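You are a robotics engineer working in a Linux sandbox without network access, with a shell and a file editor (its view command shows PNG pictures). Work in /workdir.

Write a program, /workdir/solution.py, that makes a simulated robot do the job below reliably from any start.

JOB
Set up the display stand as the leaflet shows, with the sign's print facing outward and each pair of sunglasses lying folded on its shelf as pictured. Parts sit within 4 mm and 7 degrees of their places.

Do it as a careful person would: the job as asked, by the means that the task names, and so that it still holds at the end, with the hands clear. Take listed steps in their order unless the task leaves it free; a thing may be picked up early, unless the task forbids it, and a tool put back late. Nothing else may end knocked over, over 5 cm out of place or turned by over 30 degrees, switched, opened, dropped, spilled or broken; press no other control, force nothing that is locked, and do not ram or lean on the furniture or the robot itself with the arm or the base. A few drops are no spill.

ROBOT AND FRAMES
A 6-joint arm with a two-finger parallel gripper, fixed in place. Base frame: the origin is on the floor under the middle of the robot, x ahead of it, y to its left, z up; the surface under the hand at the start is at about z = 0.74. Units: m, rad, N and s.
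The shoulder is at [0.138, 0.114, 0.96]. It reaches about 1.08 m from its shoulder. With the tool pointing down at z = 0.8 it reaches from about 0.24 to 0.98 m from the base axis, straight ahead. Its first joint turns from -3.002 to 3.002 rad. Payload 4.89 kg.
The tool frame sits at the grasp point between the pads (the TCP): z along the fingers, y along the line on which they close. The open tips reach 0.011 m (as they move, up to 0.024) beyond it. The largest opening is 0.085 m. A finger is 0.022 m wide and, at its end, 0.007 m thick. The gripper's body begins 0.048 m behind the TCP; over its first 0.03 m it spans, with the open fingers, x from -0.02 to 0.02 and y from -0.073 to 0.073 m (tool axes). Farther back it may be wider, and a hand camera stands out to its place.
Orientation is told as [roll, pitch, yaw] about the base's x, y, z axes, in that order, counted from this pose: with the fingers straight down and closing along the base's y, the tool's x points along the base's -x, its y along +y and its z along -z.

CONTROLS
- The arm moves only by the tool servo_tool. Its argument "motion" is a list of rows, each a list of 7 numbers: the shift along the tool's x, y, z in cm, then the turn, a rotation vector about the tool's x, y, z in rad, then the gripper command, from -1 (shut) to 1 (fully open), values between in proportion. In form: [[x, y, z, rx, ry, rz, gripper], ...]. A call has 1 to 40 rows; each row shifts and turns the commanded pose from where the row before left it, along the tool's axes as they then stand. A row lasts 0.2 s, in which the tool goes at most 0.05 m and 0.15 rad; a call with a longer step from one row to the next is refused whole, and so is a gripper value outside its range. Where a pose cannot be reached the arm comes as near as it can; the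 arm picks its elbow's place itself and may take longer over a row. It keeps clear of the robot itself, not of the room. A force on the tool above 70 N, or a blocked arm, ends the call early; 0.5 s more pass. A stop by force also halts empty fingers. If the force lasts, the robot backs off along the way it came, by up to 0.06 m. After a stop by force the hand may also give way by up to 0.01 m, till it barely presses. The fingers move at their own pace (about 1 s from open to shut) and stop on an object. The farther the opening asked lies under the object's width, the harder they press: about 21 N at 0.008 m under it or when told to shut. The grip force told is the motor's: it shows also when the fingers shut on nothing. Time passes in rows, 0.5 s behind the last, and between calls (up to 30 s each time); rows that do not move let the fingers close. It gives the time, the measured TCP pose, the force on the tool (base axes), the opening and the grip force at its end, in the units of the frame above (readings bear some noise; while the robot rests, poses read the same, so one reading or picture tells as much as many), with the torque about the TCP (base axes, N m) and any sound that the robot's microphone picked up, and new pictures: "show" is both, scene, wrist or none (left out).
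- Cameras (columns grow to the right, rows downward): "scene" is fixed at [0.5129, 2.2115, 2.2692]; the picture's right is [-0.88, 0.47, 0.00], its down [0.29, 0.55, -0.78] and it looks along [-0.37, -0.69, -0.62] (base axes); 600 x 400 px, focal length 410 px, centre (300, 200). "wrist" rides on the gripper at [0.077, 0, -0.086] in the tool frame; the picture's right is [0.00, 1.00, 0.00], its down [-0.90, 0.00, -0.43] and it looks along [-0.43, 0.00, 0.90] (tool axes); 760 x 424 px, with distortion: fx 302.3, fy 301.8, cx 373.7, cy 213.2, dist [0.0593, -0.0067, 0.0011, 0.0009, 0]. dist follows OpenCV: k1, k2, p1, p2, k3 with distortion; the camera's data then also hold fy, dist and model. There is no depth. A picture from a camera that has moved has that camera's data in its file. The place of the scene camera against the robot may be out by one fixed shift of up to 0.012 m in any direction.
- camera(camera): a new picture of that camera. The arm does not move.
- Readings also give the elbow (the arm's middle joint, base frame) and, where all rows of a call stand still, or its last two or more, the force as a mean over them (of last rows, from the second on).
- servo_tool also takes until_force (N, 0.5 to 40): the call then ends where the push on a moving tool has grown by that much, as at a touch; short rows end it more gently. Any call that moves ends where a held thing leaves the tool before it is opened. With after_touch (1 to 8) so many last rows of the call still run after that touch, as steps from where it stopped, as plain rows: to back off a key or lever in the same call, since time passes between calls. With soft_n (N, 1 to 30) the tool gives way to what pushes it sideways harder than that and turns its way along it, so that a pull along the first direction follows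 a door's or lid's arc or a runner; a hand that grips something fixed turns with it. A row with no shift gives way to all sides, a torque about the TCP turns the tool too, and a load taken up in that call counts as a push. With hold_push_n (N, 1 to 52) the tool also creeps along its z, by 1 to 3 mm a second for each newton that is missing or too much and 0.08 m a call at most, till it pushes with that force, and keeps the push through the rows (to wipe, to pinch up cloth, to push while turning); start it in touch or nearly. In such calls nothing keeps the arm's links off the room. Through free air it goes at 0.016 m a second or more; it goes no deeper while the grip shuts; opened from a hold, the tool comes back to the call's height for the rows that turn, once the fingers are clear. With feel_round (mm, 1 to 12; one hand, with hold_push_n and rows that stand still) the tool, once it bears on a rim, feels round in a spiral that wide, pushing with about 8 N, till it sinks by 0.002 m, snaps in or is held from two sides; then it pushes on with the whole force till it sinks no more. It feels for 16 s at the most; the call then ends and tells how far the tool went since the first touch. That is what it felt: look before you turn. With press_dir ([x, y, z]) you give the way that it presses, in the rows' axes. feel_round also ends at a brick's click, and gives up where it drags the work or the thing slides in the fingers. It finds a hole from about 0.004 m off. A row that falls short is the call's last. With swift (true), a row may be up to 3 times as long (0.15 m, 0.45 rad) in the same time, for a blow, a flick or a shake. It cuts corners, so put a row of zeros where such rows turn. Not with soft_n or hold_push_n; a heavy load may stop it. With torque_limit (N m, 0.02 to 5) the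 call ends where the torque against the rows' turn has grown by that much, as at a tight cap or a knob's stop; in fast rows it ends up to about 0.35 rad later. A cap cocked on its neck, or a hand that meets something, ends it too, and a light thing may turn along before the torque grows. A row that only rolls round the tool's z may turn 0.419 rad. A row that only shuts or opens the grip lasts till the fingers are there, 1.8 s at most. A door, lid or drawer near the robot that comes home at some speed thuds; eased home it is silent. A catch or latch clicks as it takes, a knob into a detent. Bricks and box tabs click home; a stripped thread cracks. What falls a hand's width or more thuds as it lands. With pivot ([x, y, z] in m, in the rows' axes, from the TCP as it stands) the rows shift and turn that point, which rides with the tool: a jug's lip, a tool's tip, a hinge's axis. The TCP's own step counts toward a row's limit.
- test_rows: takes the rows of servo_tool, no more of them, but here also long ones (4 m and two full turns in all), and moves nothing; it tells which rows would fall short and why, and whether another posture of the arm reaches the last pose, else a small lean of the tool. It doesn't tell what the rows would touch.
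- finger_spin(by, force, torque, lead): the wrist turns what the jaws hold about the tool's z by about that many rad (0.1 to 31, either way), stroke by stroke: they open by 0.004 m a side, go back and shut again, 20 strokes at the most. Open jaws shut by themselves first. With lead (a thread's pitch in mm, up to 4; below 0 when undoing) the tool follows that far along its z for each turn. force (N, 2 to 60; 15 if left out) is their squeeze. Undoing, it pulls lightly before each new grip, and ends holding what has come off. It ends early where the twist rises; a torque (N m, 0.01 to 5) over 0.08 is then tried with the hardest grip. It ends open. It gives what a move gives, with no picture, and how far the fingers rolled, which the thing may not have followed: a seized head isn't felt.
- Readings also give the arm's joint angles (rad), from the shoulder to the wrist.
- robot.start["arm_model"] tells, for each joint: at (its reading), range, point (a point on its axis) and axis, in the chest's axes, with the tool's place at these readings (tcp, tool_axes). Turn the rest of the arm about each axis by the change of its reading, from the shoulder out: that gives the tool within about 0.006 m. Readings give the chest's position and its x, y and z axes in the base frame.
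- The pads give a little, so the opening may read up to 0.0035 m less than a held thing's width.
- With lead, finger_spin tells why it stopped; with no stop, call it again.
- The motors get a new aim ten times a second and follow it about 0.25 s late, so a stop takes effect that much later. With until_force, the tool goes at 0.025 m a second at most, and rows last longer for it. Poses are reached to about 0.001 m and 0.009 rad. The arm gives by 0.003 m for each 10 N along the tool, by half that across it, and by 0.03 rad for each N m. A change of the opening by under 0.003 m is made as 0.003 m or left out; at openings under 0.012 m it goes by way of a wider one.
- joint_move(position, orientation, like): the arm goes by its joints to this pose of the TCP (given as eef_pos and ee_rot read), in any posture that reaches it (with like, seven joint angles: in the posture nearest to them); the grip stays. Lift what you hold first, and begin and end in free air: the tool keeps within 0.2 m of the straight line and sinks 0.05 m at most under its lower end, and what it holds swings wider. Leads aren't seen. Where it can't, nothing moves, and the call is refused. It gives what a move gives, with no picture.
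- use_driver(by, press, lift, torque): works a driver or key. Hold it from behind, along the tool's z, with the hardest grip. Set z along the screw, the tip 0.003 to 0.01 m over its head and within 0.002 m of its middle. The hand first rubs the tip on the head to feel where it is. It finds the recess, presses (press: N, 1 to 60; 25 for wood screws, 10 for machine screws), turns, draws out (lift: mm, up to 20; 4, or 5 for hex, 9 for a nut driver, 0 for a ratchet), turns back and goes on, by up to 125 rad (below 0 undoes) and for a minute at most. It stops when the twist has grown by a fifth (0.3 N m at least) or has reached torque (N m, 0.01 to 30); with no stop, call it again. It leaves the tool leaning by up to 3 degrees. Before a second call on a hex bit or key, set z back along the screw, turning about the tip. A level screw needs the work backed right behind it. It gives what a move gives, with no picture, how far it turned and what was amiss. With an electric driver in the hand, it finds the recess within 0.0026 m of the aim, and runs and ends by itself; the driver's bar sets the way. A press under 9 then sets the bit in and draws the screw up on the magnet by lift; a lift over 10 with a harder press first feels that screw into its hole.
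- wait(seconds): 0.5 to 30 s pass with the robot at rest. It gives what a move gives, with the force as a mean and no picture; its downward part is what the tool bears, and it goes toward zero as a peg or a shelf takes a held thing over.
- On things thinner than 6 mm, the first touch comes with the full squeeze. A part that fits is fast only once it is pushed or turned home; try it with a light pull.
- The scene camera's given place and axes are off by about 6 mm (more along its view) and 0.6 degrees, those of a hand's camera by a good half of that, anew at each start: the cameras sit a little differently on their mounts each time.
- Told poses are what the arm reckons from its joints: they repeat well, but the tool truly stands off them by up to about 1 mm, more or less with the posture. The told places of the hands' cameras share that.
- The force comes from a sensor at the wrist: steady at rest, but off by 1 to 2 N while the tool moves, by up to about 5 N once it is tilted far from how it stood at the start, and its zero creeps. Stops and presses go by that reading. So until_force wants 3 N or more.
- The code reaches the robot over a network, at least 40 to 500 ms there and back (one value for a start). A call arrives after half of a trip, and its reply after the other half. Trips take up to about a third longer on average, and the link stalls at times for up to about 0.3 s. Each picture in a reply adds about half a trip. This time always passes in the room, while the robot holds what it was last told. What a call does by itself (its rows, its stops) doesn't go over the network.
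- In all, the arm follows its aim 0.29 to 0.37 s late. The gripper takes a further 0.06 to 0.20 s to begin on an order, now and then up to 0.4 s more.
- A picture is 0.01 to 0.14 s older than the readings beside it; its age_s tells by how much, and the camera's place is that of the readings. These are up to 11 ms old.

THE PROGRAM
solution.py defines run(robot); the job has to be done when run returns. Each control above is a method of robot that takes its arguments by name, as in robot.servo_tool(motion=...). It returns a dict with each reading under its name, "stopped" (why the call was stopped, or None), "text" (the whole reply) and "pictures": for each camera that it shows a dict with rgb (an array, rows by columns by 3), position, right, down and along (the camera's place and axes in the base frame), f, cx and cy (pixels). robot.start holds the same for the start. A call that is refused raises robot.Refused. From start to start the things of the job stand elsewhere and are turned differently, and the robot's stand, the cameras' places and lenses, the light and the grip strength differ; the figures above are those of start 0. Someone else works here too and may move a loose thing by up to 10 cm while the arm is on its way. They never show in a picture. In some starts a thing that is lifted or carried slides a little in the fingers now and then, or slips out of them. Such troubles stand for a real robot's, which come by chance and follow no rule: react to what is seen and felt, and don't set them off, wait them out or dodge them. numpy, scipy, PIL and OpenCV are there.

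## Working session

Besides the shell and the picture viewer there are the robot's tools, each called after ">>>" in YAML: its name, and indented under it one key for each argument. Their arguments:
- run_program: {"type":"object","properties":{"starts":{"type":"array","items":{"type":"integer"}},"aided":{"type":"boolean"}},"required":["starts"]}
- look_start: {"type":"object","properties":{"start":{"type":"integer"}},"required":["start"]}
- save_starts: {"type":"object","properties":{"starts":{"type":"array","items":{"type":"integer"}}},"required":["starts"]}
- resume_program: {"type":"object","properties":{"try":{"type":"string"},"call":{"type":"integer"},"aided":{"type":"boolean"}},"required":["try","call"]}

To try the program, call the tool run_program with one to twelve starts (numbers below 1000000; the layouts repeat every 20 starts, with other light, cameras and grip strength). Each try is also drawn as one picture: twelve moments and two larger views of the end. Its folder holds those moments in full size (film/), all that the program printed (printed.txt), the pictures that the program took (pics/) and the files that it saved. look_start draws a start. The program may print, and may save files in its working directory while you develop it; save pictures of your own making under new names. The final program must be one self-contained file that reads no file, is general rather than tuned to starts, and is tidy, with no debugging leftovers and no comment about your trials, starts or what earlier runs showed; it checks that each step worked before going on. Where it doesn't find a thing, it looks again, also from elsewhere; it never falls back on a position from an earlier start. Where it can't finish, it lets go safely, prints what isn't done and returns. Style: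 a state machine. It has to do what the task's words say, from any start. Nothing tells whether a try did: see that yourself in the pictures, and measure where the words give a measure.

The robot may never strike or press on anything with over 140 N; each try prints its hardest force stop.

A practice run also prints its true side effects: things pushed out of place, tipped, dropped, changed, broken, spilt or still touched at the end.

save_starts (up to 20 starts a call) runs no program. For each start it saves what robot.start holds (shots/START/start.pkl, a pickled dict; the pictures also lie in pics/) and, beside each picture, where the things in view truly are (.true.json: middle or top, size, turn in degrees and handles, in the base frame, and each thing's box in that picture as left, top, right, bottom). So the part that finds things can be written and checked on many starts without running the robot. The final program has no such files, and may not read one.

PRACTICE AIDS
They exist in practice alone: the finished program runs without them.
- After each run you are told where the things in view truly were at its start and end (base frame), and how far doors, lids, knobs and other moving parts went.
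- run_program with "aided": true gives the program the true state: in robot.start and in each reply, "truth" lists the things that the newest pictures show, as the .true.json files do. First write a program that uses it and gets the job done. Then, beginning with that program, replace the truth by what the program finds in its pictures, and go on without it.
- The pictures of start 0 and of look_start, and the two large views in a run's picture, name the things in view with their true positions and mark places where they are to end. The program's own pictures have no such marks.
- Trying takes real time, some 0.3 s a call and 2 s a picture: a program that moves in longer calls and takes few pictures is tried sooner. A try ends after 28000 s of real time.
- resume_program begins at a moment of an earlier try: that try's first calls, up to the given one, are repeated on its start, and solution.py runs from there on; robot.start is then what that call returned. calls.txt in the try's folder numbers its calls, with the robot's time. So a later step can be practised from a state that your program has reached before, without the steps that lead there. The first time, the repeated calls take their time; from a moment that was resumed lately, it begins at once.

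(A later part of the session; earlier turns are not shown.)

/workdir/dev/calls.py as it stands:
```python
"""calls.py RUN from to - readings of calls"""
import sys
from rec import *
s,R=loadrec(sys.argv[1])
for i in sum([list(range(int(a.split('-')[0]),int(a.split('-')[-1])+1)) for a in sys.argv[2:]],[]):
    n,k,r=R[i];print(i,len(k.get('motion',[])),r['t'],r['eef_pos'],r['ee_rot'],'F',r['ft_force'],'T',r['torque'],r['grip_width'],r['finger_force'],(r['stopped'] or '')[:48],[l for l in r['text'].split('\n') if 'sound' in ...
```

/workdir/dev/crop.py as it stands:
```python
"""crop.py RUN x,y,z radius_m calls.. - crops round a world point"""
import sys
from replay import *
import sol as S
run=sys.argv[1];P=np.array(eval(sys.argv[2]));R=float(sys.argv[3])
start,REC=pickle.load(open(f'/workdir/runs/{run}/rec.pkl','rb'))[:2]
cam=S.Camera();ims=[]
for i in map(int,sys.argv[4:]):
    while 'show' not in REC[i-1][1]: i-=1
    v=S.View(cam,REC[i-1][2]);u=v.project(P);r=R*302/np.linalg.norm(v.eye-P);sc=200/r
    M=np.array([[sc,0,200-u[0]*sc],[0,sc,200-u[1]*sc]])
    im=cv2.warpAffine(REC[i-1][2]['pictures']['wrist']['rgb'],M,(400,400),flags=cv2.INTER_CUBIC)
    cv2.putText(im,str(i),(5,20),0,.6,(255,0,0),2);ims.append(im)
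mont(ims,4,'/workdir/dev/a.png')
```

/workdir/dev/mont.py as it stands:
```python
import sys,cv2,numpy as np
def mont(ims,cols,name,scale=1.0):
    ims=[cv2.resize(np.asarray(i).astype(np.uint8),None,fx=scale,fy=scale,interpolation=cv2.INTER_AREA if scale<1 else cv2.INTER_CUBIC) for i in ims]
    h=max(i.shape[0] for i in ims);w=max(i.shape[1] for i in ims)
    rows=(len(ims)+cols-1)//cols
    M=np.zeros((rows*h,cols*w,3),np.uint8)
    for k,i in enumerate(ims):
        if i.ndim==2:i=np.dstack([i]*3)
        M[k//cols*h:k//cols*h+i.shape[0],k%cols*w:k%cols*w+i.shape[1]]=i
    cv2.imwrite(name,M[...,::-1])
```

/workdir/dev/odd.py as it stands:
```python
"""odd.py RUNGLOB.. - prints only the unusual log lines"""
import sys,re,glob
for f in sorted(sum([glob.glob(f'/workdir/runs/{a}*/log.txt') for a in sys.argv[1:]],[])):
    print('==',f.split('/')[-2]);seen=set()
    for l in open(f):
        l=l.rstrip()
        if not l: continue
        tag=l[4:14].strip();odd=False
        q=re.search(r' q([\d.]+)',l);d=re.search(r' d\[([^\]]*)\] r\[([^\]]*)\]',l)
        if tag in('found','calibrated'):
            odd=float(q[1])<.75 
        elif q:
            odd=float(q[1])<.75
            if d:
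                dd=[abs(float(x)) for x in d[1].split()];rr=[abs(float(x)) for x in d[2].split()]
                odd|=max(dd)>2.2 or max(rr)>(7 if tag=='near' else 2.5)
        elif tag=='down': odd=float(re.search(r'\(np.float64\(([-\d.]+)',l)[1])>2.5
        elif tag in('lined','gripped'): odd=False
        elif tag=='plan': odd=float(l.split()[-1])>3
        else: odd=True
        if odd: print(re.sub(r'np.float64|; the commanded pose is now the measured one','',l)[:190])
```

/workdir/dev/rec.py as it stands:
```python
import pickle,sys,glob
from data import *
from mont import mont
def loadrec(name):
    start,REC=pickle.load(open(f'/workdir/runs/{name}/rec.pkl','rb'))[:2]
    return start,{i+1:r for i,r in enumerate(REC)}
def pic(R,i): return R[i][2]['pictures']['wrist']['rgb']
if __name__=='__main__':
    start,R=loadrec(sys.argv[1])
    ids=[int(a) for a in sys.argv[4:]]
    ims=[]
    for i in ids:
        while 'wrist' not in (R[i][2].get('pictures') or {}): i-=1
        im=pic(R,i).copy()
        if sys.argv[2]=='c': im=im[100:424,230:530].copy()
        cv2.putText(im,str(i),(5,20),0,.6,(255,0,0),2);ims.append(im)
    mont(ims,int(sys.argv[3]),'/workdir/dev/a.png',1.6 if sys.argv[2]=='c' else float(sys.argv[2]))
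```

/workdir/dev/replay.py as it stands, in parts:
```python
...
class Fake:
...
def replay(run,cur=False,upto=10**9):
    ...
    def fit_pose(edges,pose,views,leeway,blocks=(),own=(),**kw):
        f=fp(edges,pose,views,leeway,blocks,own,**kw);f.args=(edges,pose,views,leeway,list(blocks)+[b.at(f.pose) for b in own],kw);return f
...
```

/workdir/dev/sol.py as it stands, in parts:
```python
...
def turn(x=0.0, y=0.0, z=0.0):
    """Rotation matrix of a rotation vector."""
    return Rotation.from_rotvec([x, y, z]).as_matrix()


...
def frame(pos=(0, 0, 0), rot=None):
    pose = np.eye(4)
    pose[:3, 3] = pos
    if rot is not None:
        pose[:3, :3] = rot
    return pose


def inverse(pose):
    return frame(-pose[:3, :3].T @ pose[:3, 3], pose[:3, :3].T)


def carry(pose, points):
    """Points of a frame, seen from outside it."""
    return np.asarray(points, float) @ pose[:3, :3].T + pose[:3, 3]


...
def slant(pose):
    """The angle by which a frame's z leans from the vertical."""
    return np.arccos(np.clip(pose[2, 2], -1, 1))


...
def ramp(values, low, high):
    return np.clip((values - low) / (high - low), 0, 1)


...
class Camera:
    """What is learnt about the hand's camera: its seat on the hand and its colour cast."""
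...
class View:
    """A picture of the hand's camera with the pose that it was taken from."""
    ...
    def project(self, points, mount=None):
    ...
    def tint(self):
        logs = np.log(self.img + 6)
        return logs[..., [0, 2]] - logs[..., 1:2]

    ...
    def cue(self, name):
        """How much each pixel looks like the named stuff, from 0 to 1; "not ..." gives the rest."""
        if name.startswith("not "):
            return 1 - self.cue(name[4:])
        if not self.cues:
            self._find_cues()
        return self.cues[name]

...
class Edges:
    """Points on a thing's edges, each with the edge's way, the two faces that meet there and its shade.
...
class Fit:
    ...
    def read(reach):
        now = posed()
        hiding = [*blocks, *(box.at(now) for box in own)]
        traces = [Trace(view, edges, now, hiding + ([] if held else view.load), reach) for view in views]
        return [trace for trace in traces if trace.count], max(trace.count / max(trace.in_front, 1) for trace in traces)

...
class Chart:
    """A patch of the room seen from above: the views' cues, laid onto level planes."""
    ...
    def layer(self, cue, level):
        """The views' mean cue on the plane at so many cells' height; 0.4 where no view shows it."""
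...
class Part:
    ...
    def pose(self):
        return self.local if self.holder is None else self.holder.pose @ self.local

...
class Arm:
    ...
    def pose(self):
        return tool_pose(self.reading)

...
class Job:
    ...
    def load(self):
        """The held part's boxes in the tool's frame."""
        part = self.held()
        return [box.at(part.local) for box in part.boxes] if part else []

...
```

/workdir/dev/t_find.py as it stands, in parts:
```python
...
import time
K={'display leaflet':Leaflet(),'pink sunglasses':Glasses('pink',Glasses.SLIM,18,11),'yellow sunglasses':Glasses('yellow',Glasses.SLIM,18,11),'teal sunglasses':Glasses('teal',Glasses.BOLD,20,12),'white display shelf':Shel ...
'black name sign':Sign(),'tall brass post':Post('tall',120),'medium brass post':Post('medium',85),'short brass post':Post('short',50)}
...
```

```bash
cd /workdir && cat > dev/ev.py <<'E'
"""ev.py RUNGLOB - end errors from the recorded truth (aided runs)"""
import sys,glob,pickle,numpy as np
H={'short':(-56,-50,.794,'yellow',.820),'medium':(56,4,.829,'teal',.857),'tall':(-56,58,.864,'pink',.890)}
for f in sorted(sum([glob.glob(f'/workdir/runs/{a}*/rec.pkl') for a in sys.argv[1:]],[])):
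    s,R=pickle.load(open(f,'rb'));T={};sh=[]
    for n,k,r in R[-14:]:
        for t in r.get('truth') or []:
            if 'shelf' in t['name'] and 'display' in t['name']: sh.append(t)
            else: T[t['name']]=t
    if 'walnut display base' not in T: continue
    b=T['walnut display base'];a=np.radians(b['yaw']);Rm=np.array([[np.cos(a),np.sin(a)],[-np.sin(a),np.cos(a)]])
    loc=lambda t:Rm@(np.array(t['centre'])-b['centre'])[:2]*1000
    dy=lambda t,p=360:(t['yaw']-b['yaw']+p/2)%p-p/2
    out=f.split('/')[-2]
    for n,(x,y,z,c,zg) in H.items():
        g=T.get(c+' sunglasses')
        if g: e=loc(g)-(x,y-4.5);out+=' | %s %4.1f %4.1f z%+.0f a%+.0f t%d'%(c[0],*e,(g['centre'][2]-zg)*1000,dy(g),g['tilt'])
    g=T.get('black name sign')
    if g: out+=' | sign %.1f %.1f z%+.0f a%+.0f'%(*(loc(g)-(66,-62)),(g['centre'][2]-.779)*1000,dy(g))
    print(out)
E
python3 dev/ev.py 015; grep -h "held.* su\|placed.* su\|between.* su" runs/015_start{13,16,30}/log.txt | cut -c1-120; for r in 13 14 16 17 19 30; do python3 dev/odd.py 015_start$r | grep -v "final\|near" | cut -c1-130; done
```

```text
015_start11 | y  1.0 -0.0 z+0 a+0 t1 | t  0.4 -0.0 z+0 a+1 t0 | p -162.2 -84.7 z-141 a+90 t161 | sign 0.9 0.4 z+0 a+0
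015_start13 | y  1.5  0.0 z+0 a+1 t1 | t -1.5 -0.2 z+0 a+1 t0 | p -1.4 -0.2 z+0 a+1 t1 | sign 0.2 0.5 z+0 a+0
015_start14 | y  0.7 -1.0 z+0 a+0 t1 | t -2.1  0.0 z+0 a+1 t0 | p -0.4 -0.3 z+0 a+0 t1 | sign 0.3 0.1 z+0 a+1
015_start16 | y  1.0 -0.8 z+0 a+0 t1 | t  0.1 -0.4 z+0 a+0 t0 | p -0.5 -1.4 z+0 a+1 t1 | sign 0.8 -0.8 z+0 a+0
015_start17 | y  1.2 -0.2 z+0 a+0 t1 | t  0.2  1.0 z+0 a+0 t0 | p  0.5  0.7 z+0 a+0 t1 | sign 0.7 0.2 z+0 a+0
015_start18 | y 360.1 121.0 z-57 a-9 t1 | t 235.3 -13.6 z-92 a-9 t0 | p 333.9 -150.4 z-127 a-9 t1 | sign 345.5 28.1 z-3 a-99
015_start19 | y  0.1 -0.8 z+0 a+1 t1 | t -0.6  1.6 z+0 a+0 t0 | p -0.4 -0.6 z+0 a+1 t1 | sign -0.0 0.3 z+0 a+0
015_start30 | y  1.9 -0.5 z+0 a-1 t1 | t -0.9 -1.1 z+0 a+0 t0 | p -0.4  0.2 z+0 a-1 t1 | sign -0.9 -0.5 z+0 a+0
187 between    yellow su q0.94 s1.00 d[-0.1  0.   0.1] r[0. 0. 0.] E[-0.5  0.1  0.6] -0 t1 
190 held       yellow su q1.00 s0.80 d[ 0.2 -0.1  0.3] r[-0.3 -0.1 -0.3] E[-0.4 -0.1 -0.1] -0 t1 
192 held       yellow su q0.98 s0.81 d[-0.1 -0.2  0.8] r[-1.  -0.9 -0.5] E[ 0.1 -0.2 -0.2] -0 t1 
197 placed     yellow su q1.00 s1.00 d[ 0.1  0.3 -0.2] r[-0.   0.3  0.1] E[-0.4 -0.3  0.2] -0 t1 
204 between    teal sung q0.97 s1.00 d[ 0.   0.  -0.1] r[0. 0. 0.] E[ 0.1 -0.   0.8] 0 t0 
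207 held       teal sung q0.82 s0.59 d[-0.2 -0.8 -0.1] r[ 0.4 -0.4 -0.5] E[ 0.4 -0.7  1.3] -0 t0 
209 held       teal sung q0.89 s0.59 d[-0.4 -0.7  0.4] r[-0.1 -0.4 -0.3] E[0.4 0.  0.9] -1 t1 
214 placed     teal sung q1.00 s1.00 d[-1.2 -0.5  0.1] r[0.5 0.2 0.6] E[ 0.4  0.4 -0.1] 0 t0 
221 between    pink sung q0.91 s1.00 d[-0.1 -0.1  0.1] r[0.  0.  0.1] E[ 0.9 -0.3  1.2] -0 t1 
224 held       pink sung q0.93 s0.72 d[-0.4 -0.2  0.3] r[ 1.6 -1.4  0.1] E[-0.2  0.1  1.3] 0 t1 
226 held       pink sung q0.93 s0.69 d[ 0.  -0.  -0.1] r[ 1.2 -0.9  0.3] E[ 0.4 -0.2  0.9] -0 t2 
231 placed     pink sung q1.00 s1.00 d[ 0.3 -0.3  0.9] r[ 0.2 -0.1  0.3] E[ 0.9 -0.5  0.8] -0 t1 
165 between    yellow su q0.96 s1.00 d[-0.1 -0.   0.2] r[0.  0.  0.1] E[-0.4 -0.4  0.2] 0 t1 
168 held       yellow su q0.98 s0.75 d[-0.2 -0.4  1.2] r[ 0.1 -0.2 -0.3] E[-0.6 -0.1 -0.4] -0 t1 
170 held       yellow su q0.98 s0.75 d[-0.2 -0.3  1.3] r[ 0.4 -0.6 -0.5] E[-0.  -0.6  0. ] -0 t1 
175 placed     yellow su q1.00 s1.00 d[ 0.2 -1.1 -0.4] r[0.  0.1 0.2] E[-0.  -0.5 -0.1] 0 t1 
182 between    teal sung q0.94 s1.00 d[ 0. -0. -0.] r[0. 0. 0.] E[ 0.3  0.1 -0. ] -0 t0 
185 held       teal sung q0.76 s0.59 d[ 0.1 -1.1 -0.2] r[ 1.4 -0.2 -0.3] E[0.4 0.1 1.1] 0 t0 
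187 held       teal sung q0.68 s0.58 d[-0.3 -0.9  0.4] r[-0.1 -0.5 -0.3] E[ 0.2 -0.3  0.5] -0 t2 
192 placed     teal sung q1.00 s1.00 d[-0.1 -0.2 -0.5] r[ 0.6  0.1 -0.1] E[ 0.  -0.2 -0.4] -0 t0 
199 between    pink sung q0.93 s1.00 d[-0.1 -0.   0.1] r[0. 0. 0.] E[ 1.  -0.2  1.1] 0 t1 
202 held       pink sung q0.93 s0.69 d[-0.4 -0.2  0.6] r[ 2.1 -1.4  0.1] E[0.2 0.  0.5] 1 t1 
204 held       pink sung q0.91 s0.70 d[-0.5 -0.1  0.7] r[ 2.2 -1.4  0.2] E[0.8 0.4 0.4] -0 t2 
209 placed     pink sung q0.98 s1.00 d[ 0.3 -0.4  0.5] r[0.  0.1 0.7] E[0.6 0.3 0.3] -0 t1 
169 between    yellow su q0.89 s1.00 d[0.1 0.1 0.4] r[ 0.  0. -0.] E[ 0.8 -0.5 -0.9] 0 t1 
172 held       yellow su q0.96 s0.73 d[-0.   0.3 -0.2] r[-1.5 -0.3 -0.1] E[ 0.8 -0.4 -0.8] -0 t1 
174 held       yellow su q0.91 s0.72 d[ 0.4  0.5 -1. ] r[-2.5  0.1 -0.1] E[-1.3  0.1  0.1] 1 t2 
179 placed     yellow su q1.00 s1.00 d[ 1.6 -0.8 -0.2] r[ 2.1  1.4 -0.6] E[-1.1 -0.1 -0.5] 0 t1 
186 between    teal sung q0.98 s1.00 d[0. 0. 0.] r[0. 0. 0.] E[ 0.1 -0.7 -1.6] 0 t0 
189 held       teal sung q0.98 s0.78 d[ 0.4  0.8 -0.6] r[-0.2  0.5 -0.9] E[-0.8 -0.6 -0.1] -0 t0 
191 held       teal sung q0.94 s0.80 d[-0.1  1.  -0.5] r[-1.  -0.8 -0.8] E[-0.4 -0.7 -0. ] 0 t1 
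196 placed     teal sung q1.00 s1.00 d[-1.3 -0.6 -0.3] r[1.7 0.2 0.4] E[-0.8 -0.4 -1.2] 0 t0 
203 between    pink sung q0.93 s1.00 d[0.2 0.  0.3] r[0. 0. 0.] E[-0.5 -0.3 -0.6] 0 t1 
206 held       pink sung q0.92 s0.77 d[-0.   0.  -0.2] r[-1.8 -0.3  0.3] E[-0.3 -0.4 -0.6] 0 t1 
208 held       pink sung q0.98 s0.77 d[ 0.1  0.1 -0.6] r[-2.   0.   0.3] E[-1.  -0.2  0.1] 1 t2 
213 placed     pink sung q1.00 s1.00 d[-0.2 -0.1  0.7] r[ 1.2  1.3 -0.2] E[ 0.1  0.1 -0.6] 0 t1 
== 015_start13
 64 down       medium po ((17.7), [-0.2, -0.4, -0.5], True)
120 held       sh-short  q1.00 s0.68 d[0.1 0.3 3.9] r[-0.2 -0.1  0. ] E[0.3 0.3 0.4] -0 t0
153 !! stopped in row 9: the held thing left the tool
153 LOST       sh-tall p
== 015_start14
167   wide     sh-tall p q0.84 s0.75 d[-4.9  0.7 13.6] r[-0.8 -5.2 -1.2] E[  3.2   0.  -13.6] 1 t0
201 held       teal sung q0.71 s0.55 d[ 0.4 -0.5 -0.8] r[ 1.8  0.2 -1. ] E[0.9 0.3 1.4] -1 t0
208 stand      base     q0.72 s0.34 d[ 0.1 -0.2 -0.3] r[0. 0. 0.] E[-0.4  0.2 -0.2] 1 t0
== 015_start16
187 held       teal sung q0.68 s0.58 d[-0.3 -0.9  0.4] r[-0.1 -0.5 -0.3] E[ 0.2 -0.3  0.5] -0 t2
187   wide     teal sung q0.73 s0.58 d[-0.4 -0.8  0.5] r[-0.1 -0.6 -0.4] E[ 0.1 -0.4  0.3] -0 t2
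== 015_start17
185 held       teal sung q0.72 s0.62 d[ 0.3 -0.9 -0.5] r[ 0.5  0.2 -0.4] E[ 1.  -0.1  1.5] -0 t0
== 015_start19
 27 found      short pos q0.66 s0.50 at [0.7648 0.0899 0.7693] yaw 37.0 merit 0.57 slant 0
 34 between    short pos q0.69 s0.64 d[-0.3  0.   0.3] r[0.  0.  0.7] E[ 0.4  0.9 -1. ] -5 t0
 64   wide     medium po q0.84 s0.52 d[-2.   0.4 10.4] r[-0.3 -1.4  0.1] E[  0.8  -1.5 -11.7] 0 t0
 65 !! stopped in row 6: the held thing left the tool
 65 LOST       medium po
107   wide     tall post q0.97 s0.58 d[-0.8  0.4 11.5] r[-0.2 -1.1  0.1] E[  0.5   0.8 -11.4] -1 t0
111 touch      tall post q1.00 s0.52 d[  1.8  -0.1 -10.5] r[0.3 1.3 0.1] E[ 0.5  0.7 -0.9] -0 t1
127 held       sign     q0.98 s0.70 d[0.5 0.2 2.8] r[-0.  -1.2 -0.1] E[ 0.3 -0.9  0.9] -0 t0
129 held       sign     q0.93 s0.70 d[0.5 0.3 2.8] r[ 0.  -1.3  0.1] E[-0.1  0.1  0.9] 0 t1
147   wide     sh-short  q0.86 s0.48 d[-0.6  2.1 -5.3] r[-0.3  0.7  0.2] E[0.6 1.9 4.8] 0 t0
154 stand      base     q0.72 s0.25 d[-0.1 -0.3 -0.1] r[ 0.   0.  -0.2] E[ 0.3 -0.4 -0.3] 0 t0
166 stand      base     q0.64 s0.22 d[0.1 0.5 0.1] r[ 0.   0.  -0.2] E[ 0.6 -0.8 -0.2] 0 t0
174 stand      base     q0.69 s0.09 d[ 0.5 -0.2  0.2] r[0.  0.  0.1] E[-0.2 -0.6 -0.2] 1 t0
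176 stand      base     q0.67 s0.22 d[-0.7  0.7  0. ] r[ 0.   0.  -0.2] E[ 0.8 -0.5 -0.1] 0 t0
181 stand      base     q0.69 s0.44 d[ 0.5 -0.5  0.2] r[0.  0.  0.3] E[ 0.1 -0.6  0.1] 1 t0
195 down       sh-tall p ((7.6), [-0.2, 0.0, 0.7], True)
196 down       sh-tall p ((7.6), [-0.2, -0.1, 0.6], True)
197 felt       sh-tall p ([-0.0013, -0.0018, 0.0001], False)
198 down       sh-tall p ((7.7), [0.3, 0.3, 0.7], True)
201   wide     sh-tall p q0.97 s0.62 d[-0.1  0.3  4.8] r[ 0.1 -0.6 -0.1] E[-0.3  0.2 -0.3] -0 t1
206 placed     sh-tall p q1.00 s1.00 d[-0.4 -0.6  2.3] r[ 0.2 -0.4 -0.3] E[-0.2  1.1 -0.3] 0 t0
235 held       teal sung q0.71 s0.55 d[ 0.2 -0.6 -0.4] r[ 1.1  0.3 -0.4] E[ 0.9 -0.5  0.9] -1 t0
235   wide     teal sung q0.72 s0.56 d[ 0.3 -0.8 -0.5] r[ 1.4  0.3 -0.2] E[ 1.  -0.3  0.9] -1 t0
254 held       pink sung q0.98 s0.72 d[-0.3  0.   1.1] r[ 4.8 -1.5  0.3] E[ 0.6 -0.5  0.9] -0 t1
== 015_start30
 29 found      short pos q0.73 s0.50 at [ 0.6584 -0.0146  0.7703] yaw 44.2 merit 0.58 slant 0
 60   wide     medium po q0.83 s0.50 d[-1.5  0.   8.2] r[-0.3 -0.8 -0.1] E[-1.2  0.7 -9.9] -0 t0
105 touch      sign     q0.74 s0.63 d[ 0.  -0.   0.1] r[ 0.1  0.3 -0.1] E[-0.9 -0.5 -0.5] 0 t0
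```

```bash
cd /workdir && python3 dev/calls.py 015_start13 150-153; grep -A3 "LOST" runs/015_start13/log.txt | cut -c1-150; python3 dev/calls.py 015_start19 62-65; grep -A3 "LOST" runs/015_start19/log.txt | cut -c1-150; python3 - <<'E'
import pickle,numpy as np
for run,i in (('015_start13',153),('015_start19',65),('015_start11',320)):
    s,R=pickle.load(open(f'/workdir/runs/{run}/rec.pkl','rb'))
    print(run,np.array(R[i-1][1]['motion']).round(1)[:16,:3].tolist())
    print(R[i-1][2]['text'][-300:])
E
sed -n '/^13[0-9] /,/^15[0-9] /p' runs/015_start19/log.txt | cut -c1-130; python3 dev/crop.py 015_start19 0.586,-0.254,0.81 0.11 143 147 152 154
```

```text
150 1 346.8 [0.6336, -0.14, 0.7756] [-0.003, 0.002, 0.749] F [0.3, 0.0, 0.4] T [0.0, 0.04, 0.01] 0.0481 38.4  []
151 5 348.7 [0.6333, -0.1396, 0.8093] [-0.003, 0.002, 0.749] F [0.3, -0.1, -0.4] T [0.02, 0.05, -0.02] 0.0481 37.8  []
152 1 349.8 [0.6333, -0.1397, 0.8093] [-0.003, 0.002, 0.749] F [0.3, -0.4, -0.3] T [0.07, 0.03, -0.03] 0.0481 38.2  []
153 21 352.5 [0.623, -0.1626, 0.9226] [-0.002, 0.0, 0.633] F [0.0, -0.2, -0.1] T [0.02, 0.02, -0.02] 0.0104 0.4 stopped in row 9: the held thing left the tool;  []
153 LOST       sh-tall p 
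163 found      sh-tall p q0.92 s1.00 at [ 0.623  -0.1336  0.7566] yaw 12.7 E[0.1 0.4 0.6] -0 t0 merit 0.86 slant 0
163 plan       sh-tall p 0.2
166 near       sh-tall p q0.94 s0.82 d[-0.1 -0.4 -0.9] r[ 0.   0.  -0.2] E[-0.1  0.  -0.2] -0 t0 
62 1 136.1 [0.8201, 0.0288, 0.821] [-0.002, 0.002, -0.866] F [0.2, 0.6, 0.2] T [-0.07, -0.01, 0.02] 0.012 34.6  []
63 5 137.9 [0.8201, 0.0287, 0.8543] [-0.004, 0.002, -0.866] F [0.0, 0.3, -1.4] T [-0.04, 0.01, -0.01] 0.012 35.3  []
64 1 138.8 [0.8202, 0.0287, 0.8541] [-0.004, 0.002, -0.866] F [0.1, 0.3, -1.1] T [-0.05, 0.01, 0.0] 0.012 34.7  []
65 18 140.8 [0.7392, -0.0291, 0.8694] [0.005, 0.0, -0.873] F [0.2, 0.7, -0.4] T [-0.11, 0.04, 0.0] 0.0 24.6 stopped in row 6: the held thing left the tool;  []
 65 LOST       medium po 
 75 found      medium po q0.78 s0.71 at [0.8023 0.0126 0.7856] yaw 44.9 E[ 0.6  0.2 -1.4] 4 t0 merit 0.66 slant 0
 75 plan       medium po 0.2
 78 near       medium po q0.96 s0.58 d[-0.5 -0.9 -0.3] r[ 0.   0.  -7.2] E[-0.4 -0.1 -1.7] -3 t0 
015_start13 [[0.0, -0.0, -0.7], [0.0, -0.0, -1.6], [0.0, -0.0, -2.3], [0.0, -0.0, -2.3], [0.0, -0.0, -2.3], [0.0, -0.0, -1.6], [0.0, -0.0, -0.7], [0.8, -0.3, 0.0], [1.7, -0.8, 0.0], [2.4, -1.4, 0.0], [2.2, -1.7, 0.0], [1.9, -1.9, 0.0], [1.7, -2.1, 0.0], [1.4, -2.3, 0.0], [1.1, -2.5, 0.0], [0.8, -2.6, 0.0]]
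, -1.147]
elbow: [0.1789, -0.059, 1.364]
joints allow a turn about the tool's z of: [4.189, -1.92]
chest position: [0.0001, -0.0001, 0.96]
chest axes: [[1.0, 0.0001, 0.0], [-0.0001, 1.0, 0.0], [0.0, 0.0, 1.0]]
stopped in row 9: the held thing left the tool; the commanded pose is now the measured one
015_start19 [[0.0, -0.0, -1.5], [0.1, -0.8, 0.0], [0.2, -1.9, 0.0], [0.2, -2.7, 0.0], [0.2, -2.7, 0.0], [0.2, -2.7, 0.0], [0.2, -2.7, 0.0], [0.2, -2.7, 0.0], [0.2, -2.7, 0.0], [0.2, -2.7, 0.0], [0.2, -2.7, 0.0], [0.2, -2.7, 0.0], [0.2, -2.7, 0.0], [0.2, -2.7, 0.0], [0.2, -2.8, 0.0], [0.2, -2.8, 0.0]]
1.567, 0.63]
elbow: [0.2861, -0.049, 1.3159]
joints allow a turn about the tool's z of: [2.443, -3.665]
chest position: [0.0001, -0.0001, 0.9603]
chest axes: [[1.0, 0.0, 0.0], [0.0, 1.0, 0.0], [0.0, 0.0, 1.0]]
stopped in row 6: the held thing left the tool; the commanded pose is now the measured one
015_start11 [[0.0, -0.0, -0.7], [0.0, -0.0, -1.7], [0.0, -0.0, -2.4], [0.0, -0.0, -2.4], [0.0, -0.0, -2.4], [0.0, -0.0, -1.7], [0.0, -0.0, -0.7], [-0.3, 0.0, -0.0], [-0.8, 0.1, -0.0], [-1.1, 0.2, -0.0], [-1.0, 0.3, -0.0], [-1.0, 0.5, -0.0], [-0.9, 0.6, -0.0], [-0.8, 0.7, -0.0], [-0.7, 0.8, 0.0], [-0.6, 0.9, 0.0]]
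.128, 1.574, -1.213]
elbow: [0.0801, -0.048, 1.3821]
joints allow a turn about the tool's z of: [4.189, -1.745]
chest position: [0.0, 0.0, 0.96]
chest axes: [[1.0, 0.0, 0.0], [0.0, 1.0, 0.0], [0.0, 0.0, 1.0]]
stopped in row 15: the held thing left the tool; the commanded pose is now the measured one
131 touch      sign     q0.93 s0.72 d[-0.3  0.   0.5] r[0.1 0.4 0.1] E[-0.3 -0.5  0.1] 0 t1 
131 stand      base     q0.77 s0.39 d[0.  0.1 0. ] r[ 0.   0.  -0.1] E[-0.2 -0.5 -0.3] 0 t0 
134 down       sign     (np.float64(0.4), [0.0, 0.2, 1.1], True)
137 stand      base     q0.84 s0.46 d[-0.1  0.6  0.1] r[0.  0.  0.1] E[ 0.4 -0.8 -0.2] 1 t0 
137 placed     sign     q0.75 s0.60 d[-0.9 -0.4  0.6] r[-0.5 -0.6 -1.5] E[ 0.1 -0.8  0.4] -1 t0 
137 plan       sh-short  0.2
140 near       sh-short  q0.98 s0.81 d[ 0.5 -0.8 -1.9] r[3.1 2.2 0.1] E[-0.1 -0.9 -1.3] 0 t0 
142 near       sh-short  q0.90 s1.00 d[-0.6  0.8  1.2] r[-3.1 -2.2 -0.1] E[-0.   0.2 -0.2] 0 t0 
144 between    sh-short  q0.87 s1.00 d[-0.2  0.1  0.1] r[0. 0. 0.] E[-0.1  0.4 -0.1] 0 t0 
145 gripped    sh-short  (0.0481, 33.4, [0.2, -0.1, 0.2])
147 held       sh-short  q0.75 s0.47 d[0.2 0.3 0.4] r[-0.1 -0.6 -0.1] E[-0.2  0.1 -0.9] 0 t0 
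147   wide     sh-short  q0.86 s0.48 d[-0.6  2.1 -5.3] r[-0.3  0.7  0.2] E[0.6 1.9 4.8] 0 t0 
149 held       sh-short  q1.00 s0.47 d[0.2 0.3 0.1] r[-0.  -0.1  0.1] E[-0.5  1.2 -0.4] -0 t1 
149 stand      base     q0.93 s0.12 d[-0.2 -0.1 -0.1] r[0. 0. 0.] E[ 0.4 -0.6 -0.3] 1 t0 
151 down       sh-short  (np.float64(-0.7), [0.1, 0.0, 0.8], True)
```

```bash
cd /workdir && sed -n '/^165 /,/^177 /p' runs/015_start14/log.txt | cut -c1-130 | head -12; sed -n '/^190 /,/^206 /p' runs/015_start19/log.txt | cut -c1-130|head -14; SC=1 CROP=130,630,0,424 COLS=4 python3 dev/replay.py 015_start14 167:held 167:wide 169:held 201:held; cp dev/a.png dev/b.png;  SC=1 CROP=130,630,0,424 COLS=4 python3 dev/replay.py 015_start19 147:held 147:wide 107:held 107:wide; python3 -c "
import cv2,numpy as np
cv2.imwrite('dev/a.png',np.vstack([cv2.imread('dev/b.png'),cv2.imread('dev/a.png')]))"
```

```text
165 gripped    sh-tall p (0.0481, 29.5, [0.1, -0.1, 1.5])
167 held       sh-tall p q0.80 s0.50 d[-0.6  0.2  0.2] r[-0.1 -0.7 -0.2] E[ 0.1 -0.2  0.1] 0 t0 
167   wide     sh-tall p q0.84 s0.75 d[-4.9  0.7 13.6] r[-0.8 -5.2 -1.2] E[  3.2   0.  -13.6] 1 t0 
169 held       sh-tall p q0.97 s0.50 d[-0.4  0.1  0. ] r[-0.1 -0.2 -0.1] E[-0.2 -0.1  0.2] -0 t0 
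169 stand      base     q0.90 s0.17 d[-0.4 -0.3 -0. ] r[ 0.   0.  -0.2] E[ 0.1  0.2 -0.2] 0 t0 
171 down       sh-tall p (np.float64(1.7), [-0.3, -0.5, 1.7], True)
174 stand      base     q0.95 s0.24 d[ 0.  -0.2  0.2] r[0. 0. 0.] E[0.2 0.3 0. ] 0 t0 
174 placed     sh-tall p q1.00 s1.00 d[-0.1  0.1  1.1] r[ 0.2 -0.3  0.3] E[ 0.1 -0.4 -0.4] -0 t0 
174 plan       yellow su 0.5
177 near       yellow su q0.90 s0.77 d[-0.3  0.5 -0.7] r[ 0.  0. -0.] E[-0.3 -0.4 -0.6] -0 t1 
```

View /workdir/dev/a.png

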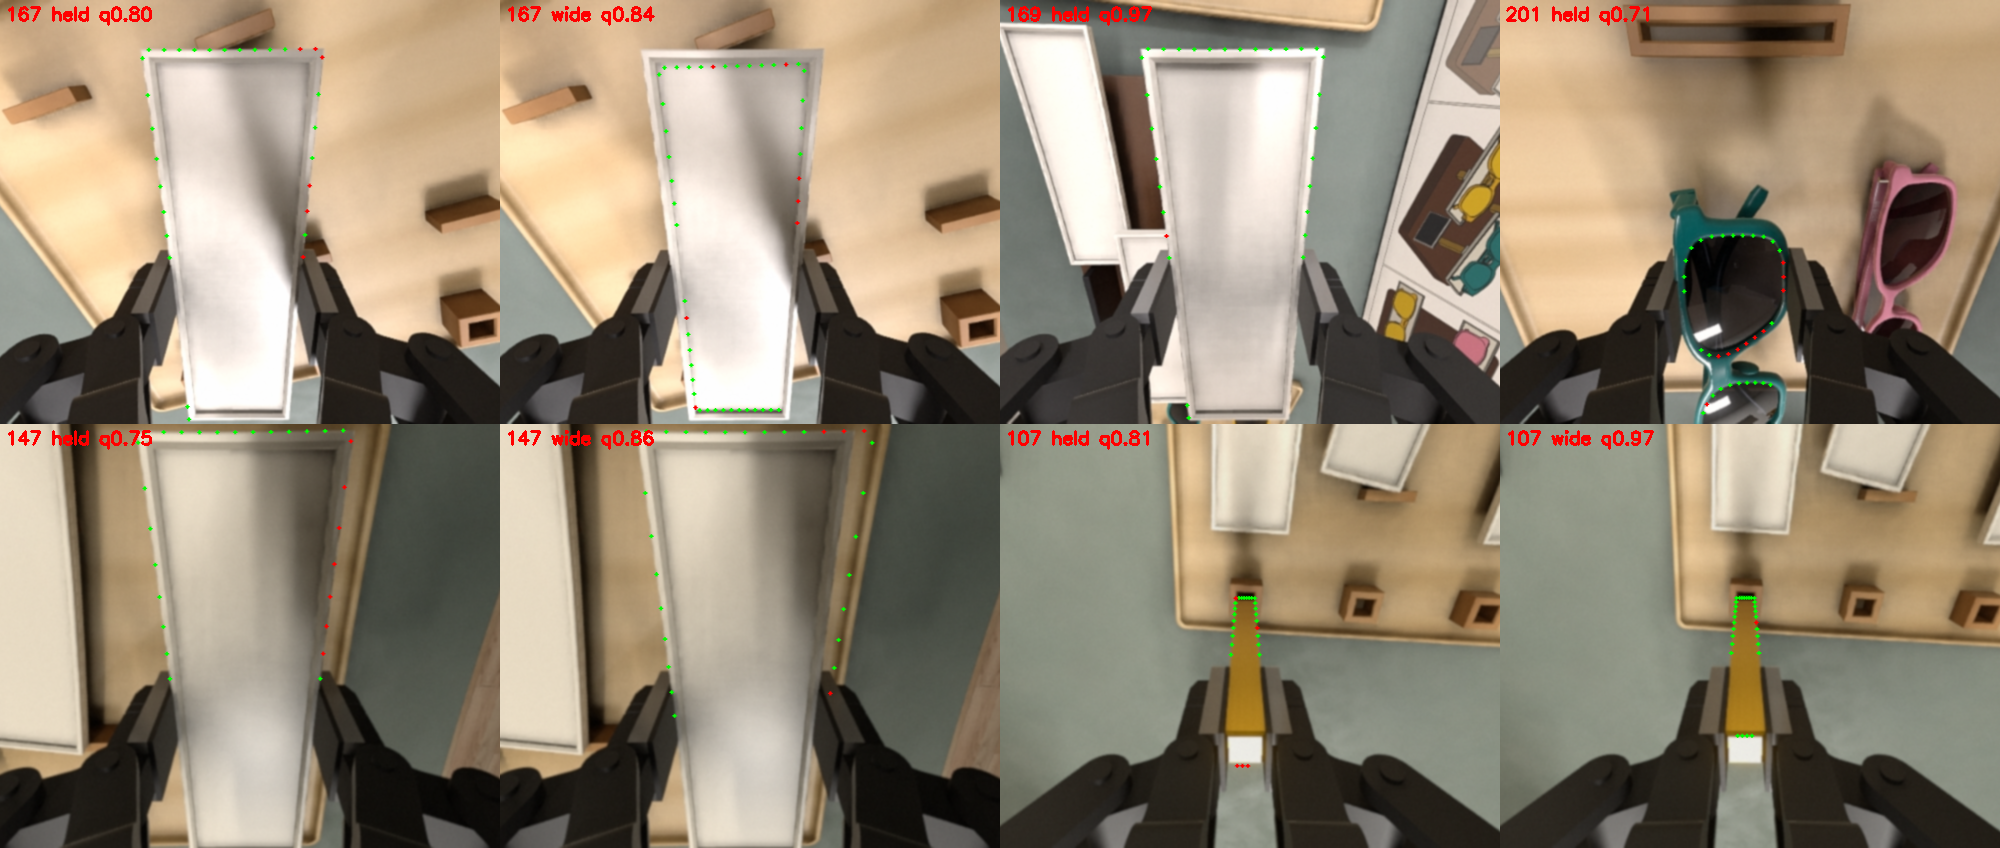

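```bash
cd /workdir
cat > dev/t_temple.py <<'E'
from replay import *
from scipy.optimize import least_squares
S,job,cap=replay('015_start11',False,27)
start,REC=pickle.load(open('/workdir/runs/015_start11/rec.pkl','rb'))
P=np.array([0.346,-0.436,0.749])
pts={324:[(330,230),(150,222),(68,175),(68,222),(245,222),(328,178)],326:[(257,80),(197,272),(142,315),(195,320),(222,150),(193,80)],
328:[(250,73),(195,268),(140,320),(198,333),(222,150),(197,71)],330:[(82,145),(262,238),(305,283),(333,228),(150,183),(73,190)]}
V={};px={}
for i in pts:
    v=S.View(S.Camera(),REC[i-1][2]);u=v.project(P);r=.11*302/np.linalg.norm(v.eye-P)
    px[i]=(np.array(pts[i])-200)*r/200+u;V[i]=S.View(job.arm.camera,REC[i-1][2])
g=job.glasses[2]
e=g.edges;back=S.Edges(e.points-S.UP*.003,e.ways,-e.faces,e.others,e.shades)
best=None
for yaw in (118,-62):
  for roll in (161,-161):
    f=S.fit_pose(back,S.frame(P,S.turn(z=yaw*S.DEG)@S.turn(x=roll*S.DEG)),list(V.values()),(3,3,3,4,3,4))
    print(yaw,roll,f.quality,f.pose[:3,3].round(4),S.slant(f.pose)/S.DEG)
    if best is None or f.quality>best.quality: best=f
for k in range(6):
    s=least_squares(lambda x:np.concatenate([V[i].project(x)-px[i][k] for i in V]),P+[0,0,.02],x_scale=1e-3)
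    print(k,(S.carry(S.inverse(best.pose),s.x)*1000).round(1),np.abs(s.fun).max().round(1))
for t in REC[325][2]['truth']:
    if 'pink sunglasses ' in t['name']: print(t['name'],[(k,(S.carry(S.inverse(best.pose),t[k])*1000).round(0).tolist()) for k in ('centre','pivot','handles')])
for i in (27,25,23):
  for t in REC[i-1][2]['truth']:
    if 'sunglasses ' in t['name'] and 'pivot' in t:
        gg=[x for x in job.glasses if x.name.split()[0] in t['name']][0]
        print(t['name'],[(k,(S.carry(S.inverse(gg.pose),t[k])*1000).round(0).tolist()) for k in ('centre','pivot','handles')])
# bare table
ims=[]
for run in ('015_start11','015_start14','015_start19','015_start30'):
    S,job,cap=replay(run,False,27)
    views=[c for c in cap if c[1]=='found'][0][3].args[2]
    for v in views:
        red,blue=np.moveaxis(v.tint()-v.camera.cast,2,0);v.cue('dark')
        v.cues['table']=(S.ramp(np.hypot(red,blue),.12,.07)*S.ramp(v.img.mean(2),35,55)*(1-v.cues['white'])).astype(np.float32)
    ch=S.Chart(views,job.base.pose[:3,3],.55,.004);L=ch.layer('table',185)
    d=cv2.distanceTransform((L>.65).astype(np.uint8),cv2.DIST_L2,5)*.004
    im=np.dstack([L*255]*3).astype(np.uint8);im[d>.09]=(0,200,0);im[d>.12]=(255,200,0)
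    for r in (.4,.85): cv2.circle(im,(int(-ch.ys[0]/.004),int(-ch.xs[0]/.004)),int(r/.004),(255,0,0))
    ims.append(im[::-1,::-1].copy())
mont(ims,4,'/workdir/dev/a.png')
E
python3 dev/t_temple.py
```

```text
118 161 0.75390625 [ 0.3467 -0.4371  0.7496] 157.90674331096594
118 -161 0.59765625 [ 0.3468 -0.4372  0.747 ] 178.7169092706489
-62 161 0.56640625 [ 0.3468 -0.4371  0.7496] 166.3232946124404
-62 -161 0.359375 [ 0.3424 -0.4394  0.7479] 154.34361751075613
0 [70.6 16.8 -8.7] 2.5
1 [-29.4  14.5 -26.3] 5.2
2 [-66.2  -9.6 -25.4] 1.3
3 [-70.3  14.4  -3.3] 1.3
4 [29.4  9.7 -8.7] 4.5
5 [ 66.4 -10.  -17.1] 0.9
pink sunglasses outer arm [('centre', [4.0, 10.0, -18.0]), ('pivot', [68.0, 16.0, -8.0]), ('handles', [[-31.0, 11.0, -21.0]])]
pink sunglasses inner arm [('centre', [-2.0, 11.0, -10.0]), ('pivot', [-66.0, 15.0, -7.0]), ('handles', [[32.0, 10.0, -12.0]])]
teal sunglasses inner arm [('centre', [-8.0, 9.0, -13.0]), ('pivot', [-72.0, 16.0, -11.0]), ('handles', [[35.0, 5.0, -14.0]])]
pink sunglasses outer arm [('centre', [2.0, 9.0, -16.0]), ('pivot', [66.0, 15.0, -11.0]), ('handles', [[-33.0, 8.0, -18.0]])]
teal sunglasses outer arm [('centre', [7.0, 9.0, -17.0]), ('pivot', [70.0, 17.0, -12.0]), ('handles', [[-36.0, 6.0, -19.0]])]
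yellow sunglasses outer arm [('centre', [2.0, 9.0, -16.0]), ('pivot', [65.0, 14.0, -11.0]), ('handles', [[-33.0, 9.0, -18.0]])]
pink sunglasses inner arm [('centre', [-4.0, 10.0, -12.0]), ('pivot', [-67.0, 15.0, -9.0]), ('handles', [[31.0, 9.0, -14.0]])]
teal sunglasses inner arm [('centre', [-8.0, 9.0, -13.0]), ('pivot', [-72.0, 16.0, -11.0]), ('handles', [[35.0, 5.0, -14.0]])]
pink sunglasses outer arm [('centre', [2.0, 9.0, -16.0]), ('pivot', [66.0, 15.0, -11.0]), ('handles', [[-33.0, 8.0, -18.0]])]
teal sunglasses outer arm [('centre', [7.0, 9.0, -17.0]), ('pivot', [70.0, 17.0, -12.0]), ('handles', [[-36.0, 6.0, -19.0]])]
yellow sunglasses outer arm [('centre', [2.0, 9.0, -16.0]), ('pivot', [65.0, 14.0, -11.0]), ('handles', [[-33.0, 9.0, -18.0]])]
teal sunglasses inner arm [('centre', [-8.0, 9.0, -13.0]), ('pivot', [-72.0, 16.0, -11.0]), ('handles', [[35.0, 5.0, -14.0]])]
pink sunglasses inner arm [('centre', [-4.0, 10.0, -12.0]), ('pivot', [-67.0, 15.0, -9.0]), ('handles', [[31.0, 9.0, -14.0]])]
teal sunglasses outer arm [('centre', [7.0, 9.0, -17.0]), ('pivot', [70.0, 17.0, -12.0]), ('handles', [[-36.0, 6.0, -19.0]])]
pink sunglasses outer arm [('centre', [2.0, 9.0, -16.0]), ('pivot', [66.0, 15.0, -11.0]), ('handles', [[-33.0, 8.0, -18.0]])]
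yellow sunglasses outer arm [('centre', [2.0, 9.0, -16.0]), ('pivot', [65.0, 14.0, -11.0]), ('handles', [[-33.0, 9.0, -18.0]])]Traceback (most recent call last):
  File "/workdir/dev/t_temple.py", line 34, in <module>
    views=[c for c in cap if c[1]=='found'][0][3].args[2]
          ~~~~~~~~~~~~~~~~~~~~~~~~~~~~~~~~~^^^
IndexError: list index out of range
```

View /workdir/dev/a.png

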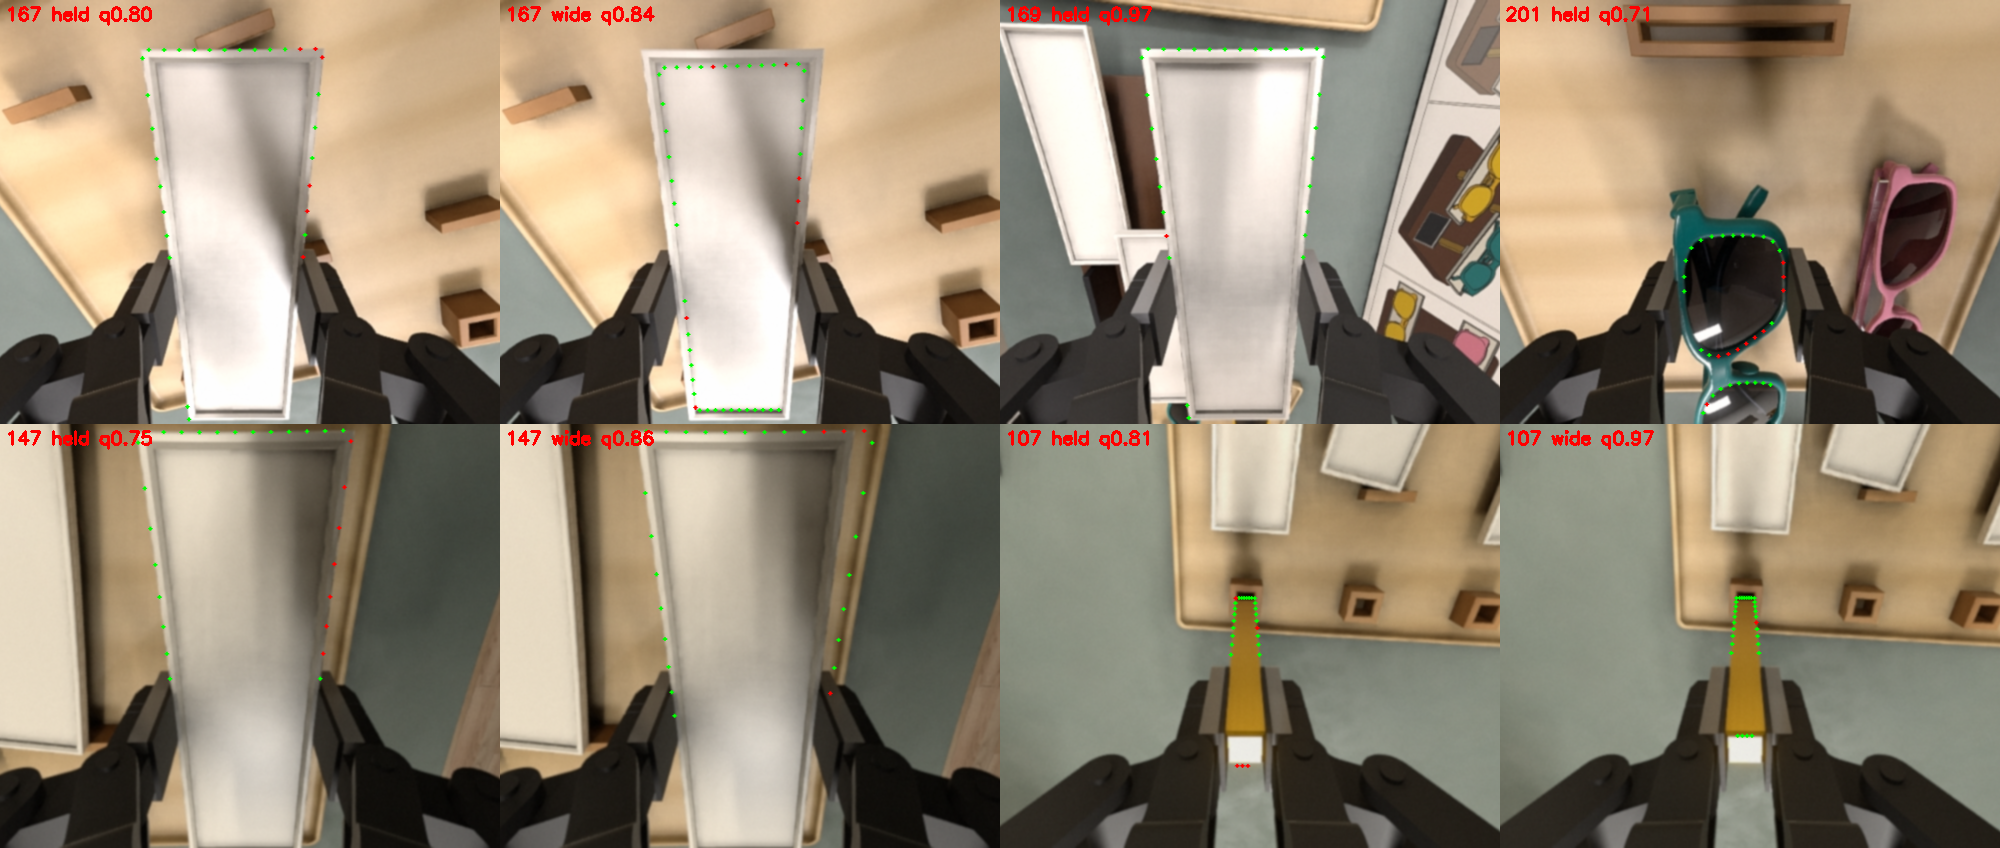

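```bash
cd /workdir && python3 - <<'E'
s=open('dev/t_temple.py').read()
s="from replay import *\n"+s[s.index('# bare table'):].replace('False,27','False,31')
open('dev/t_bare.py','w').write(s)
E
python3 dev/t_bare.py
```

```text
(no output)
```

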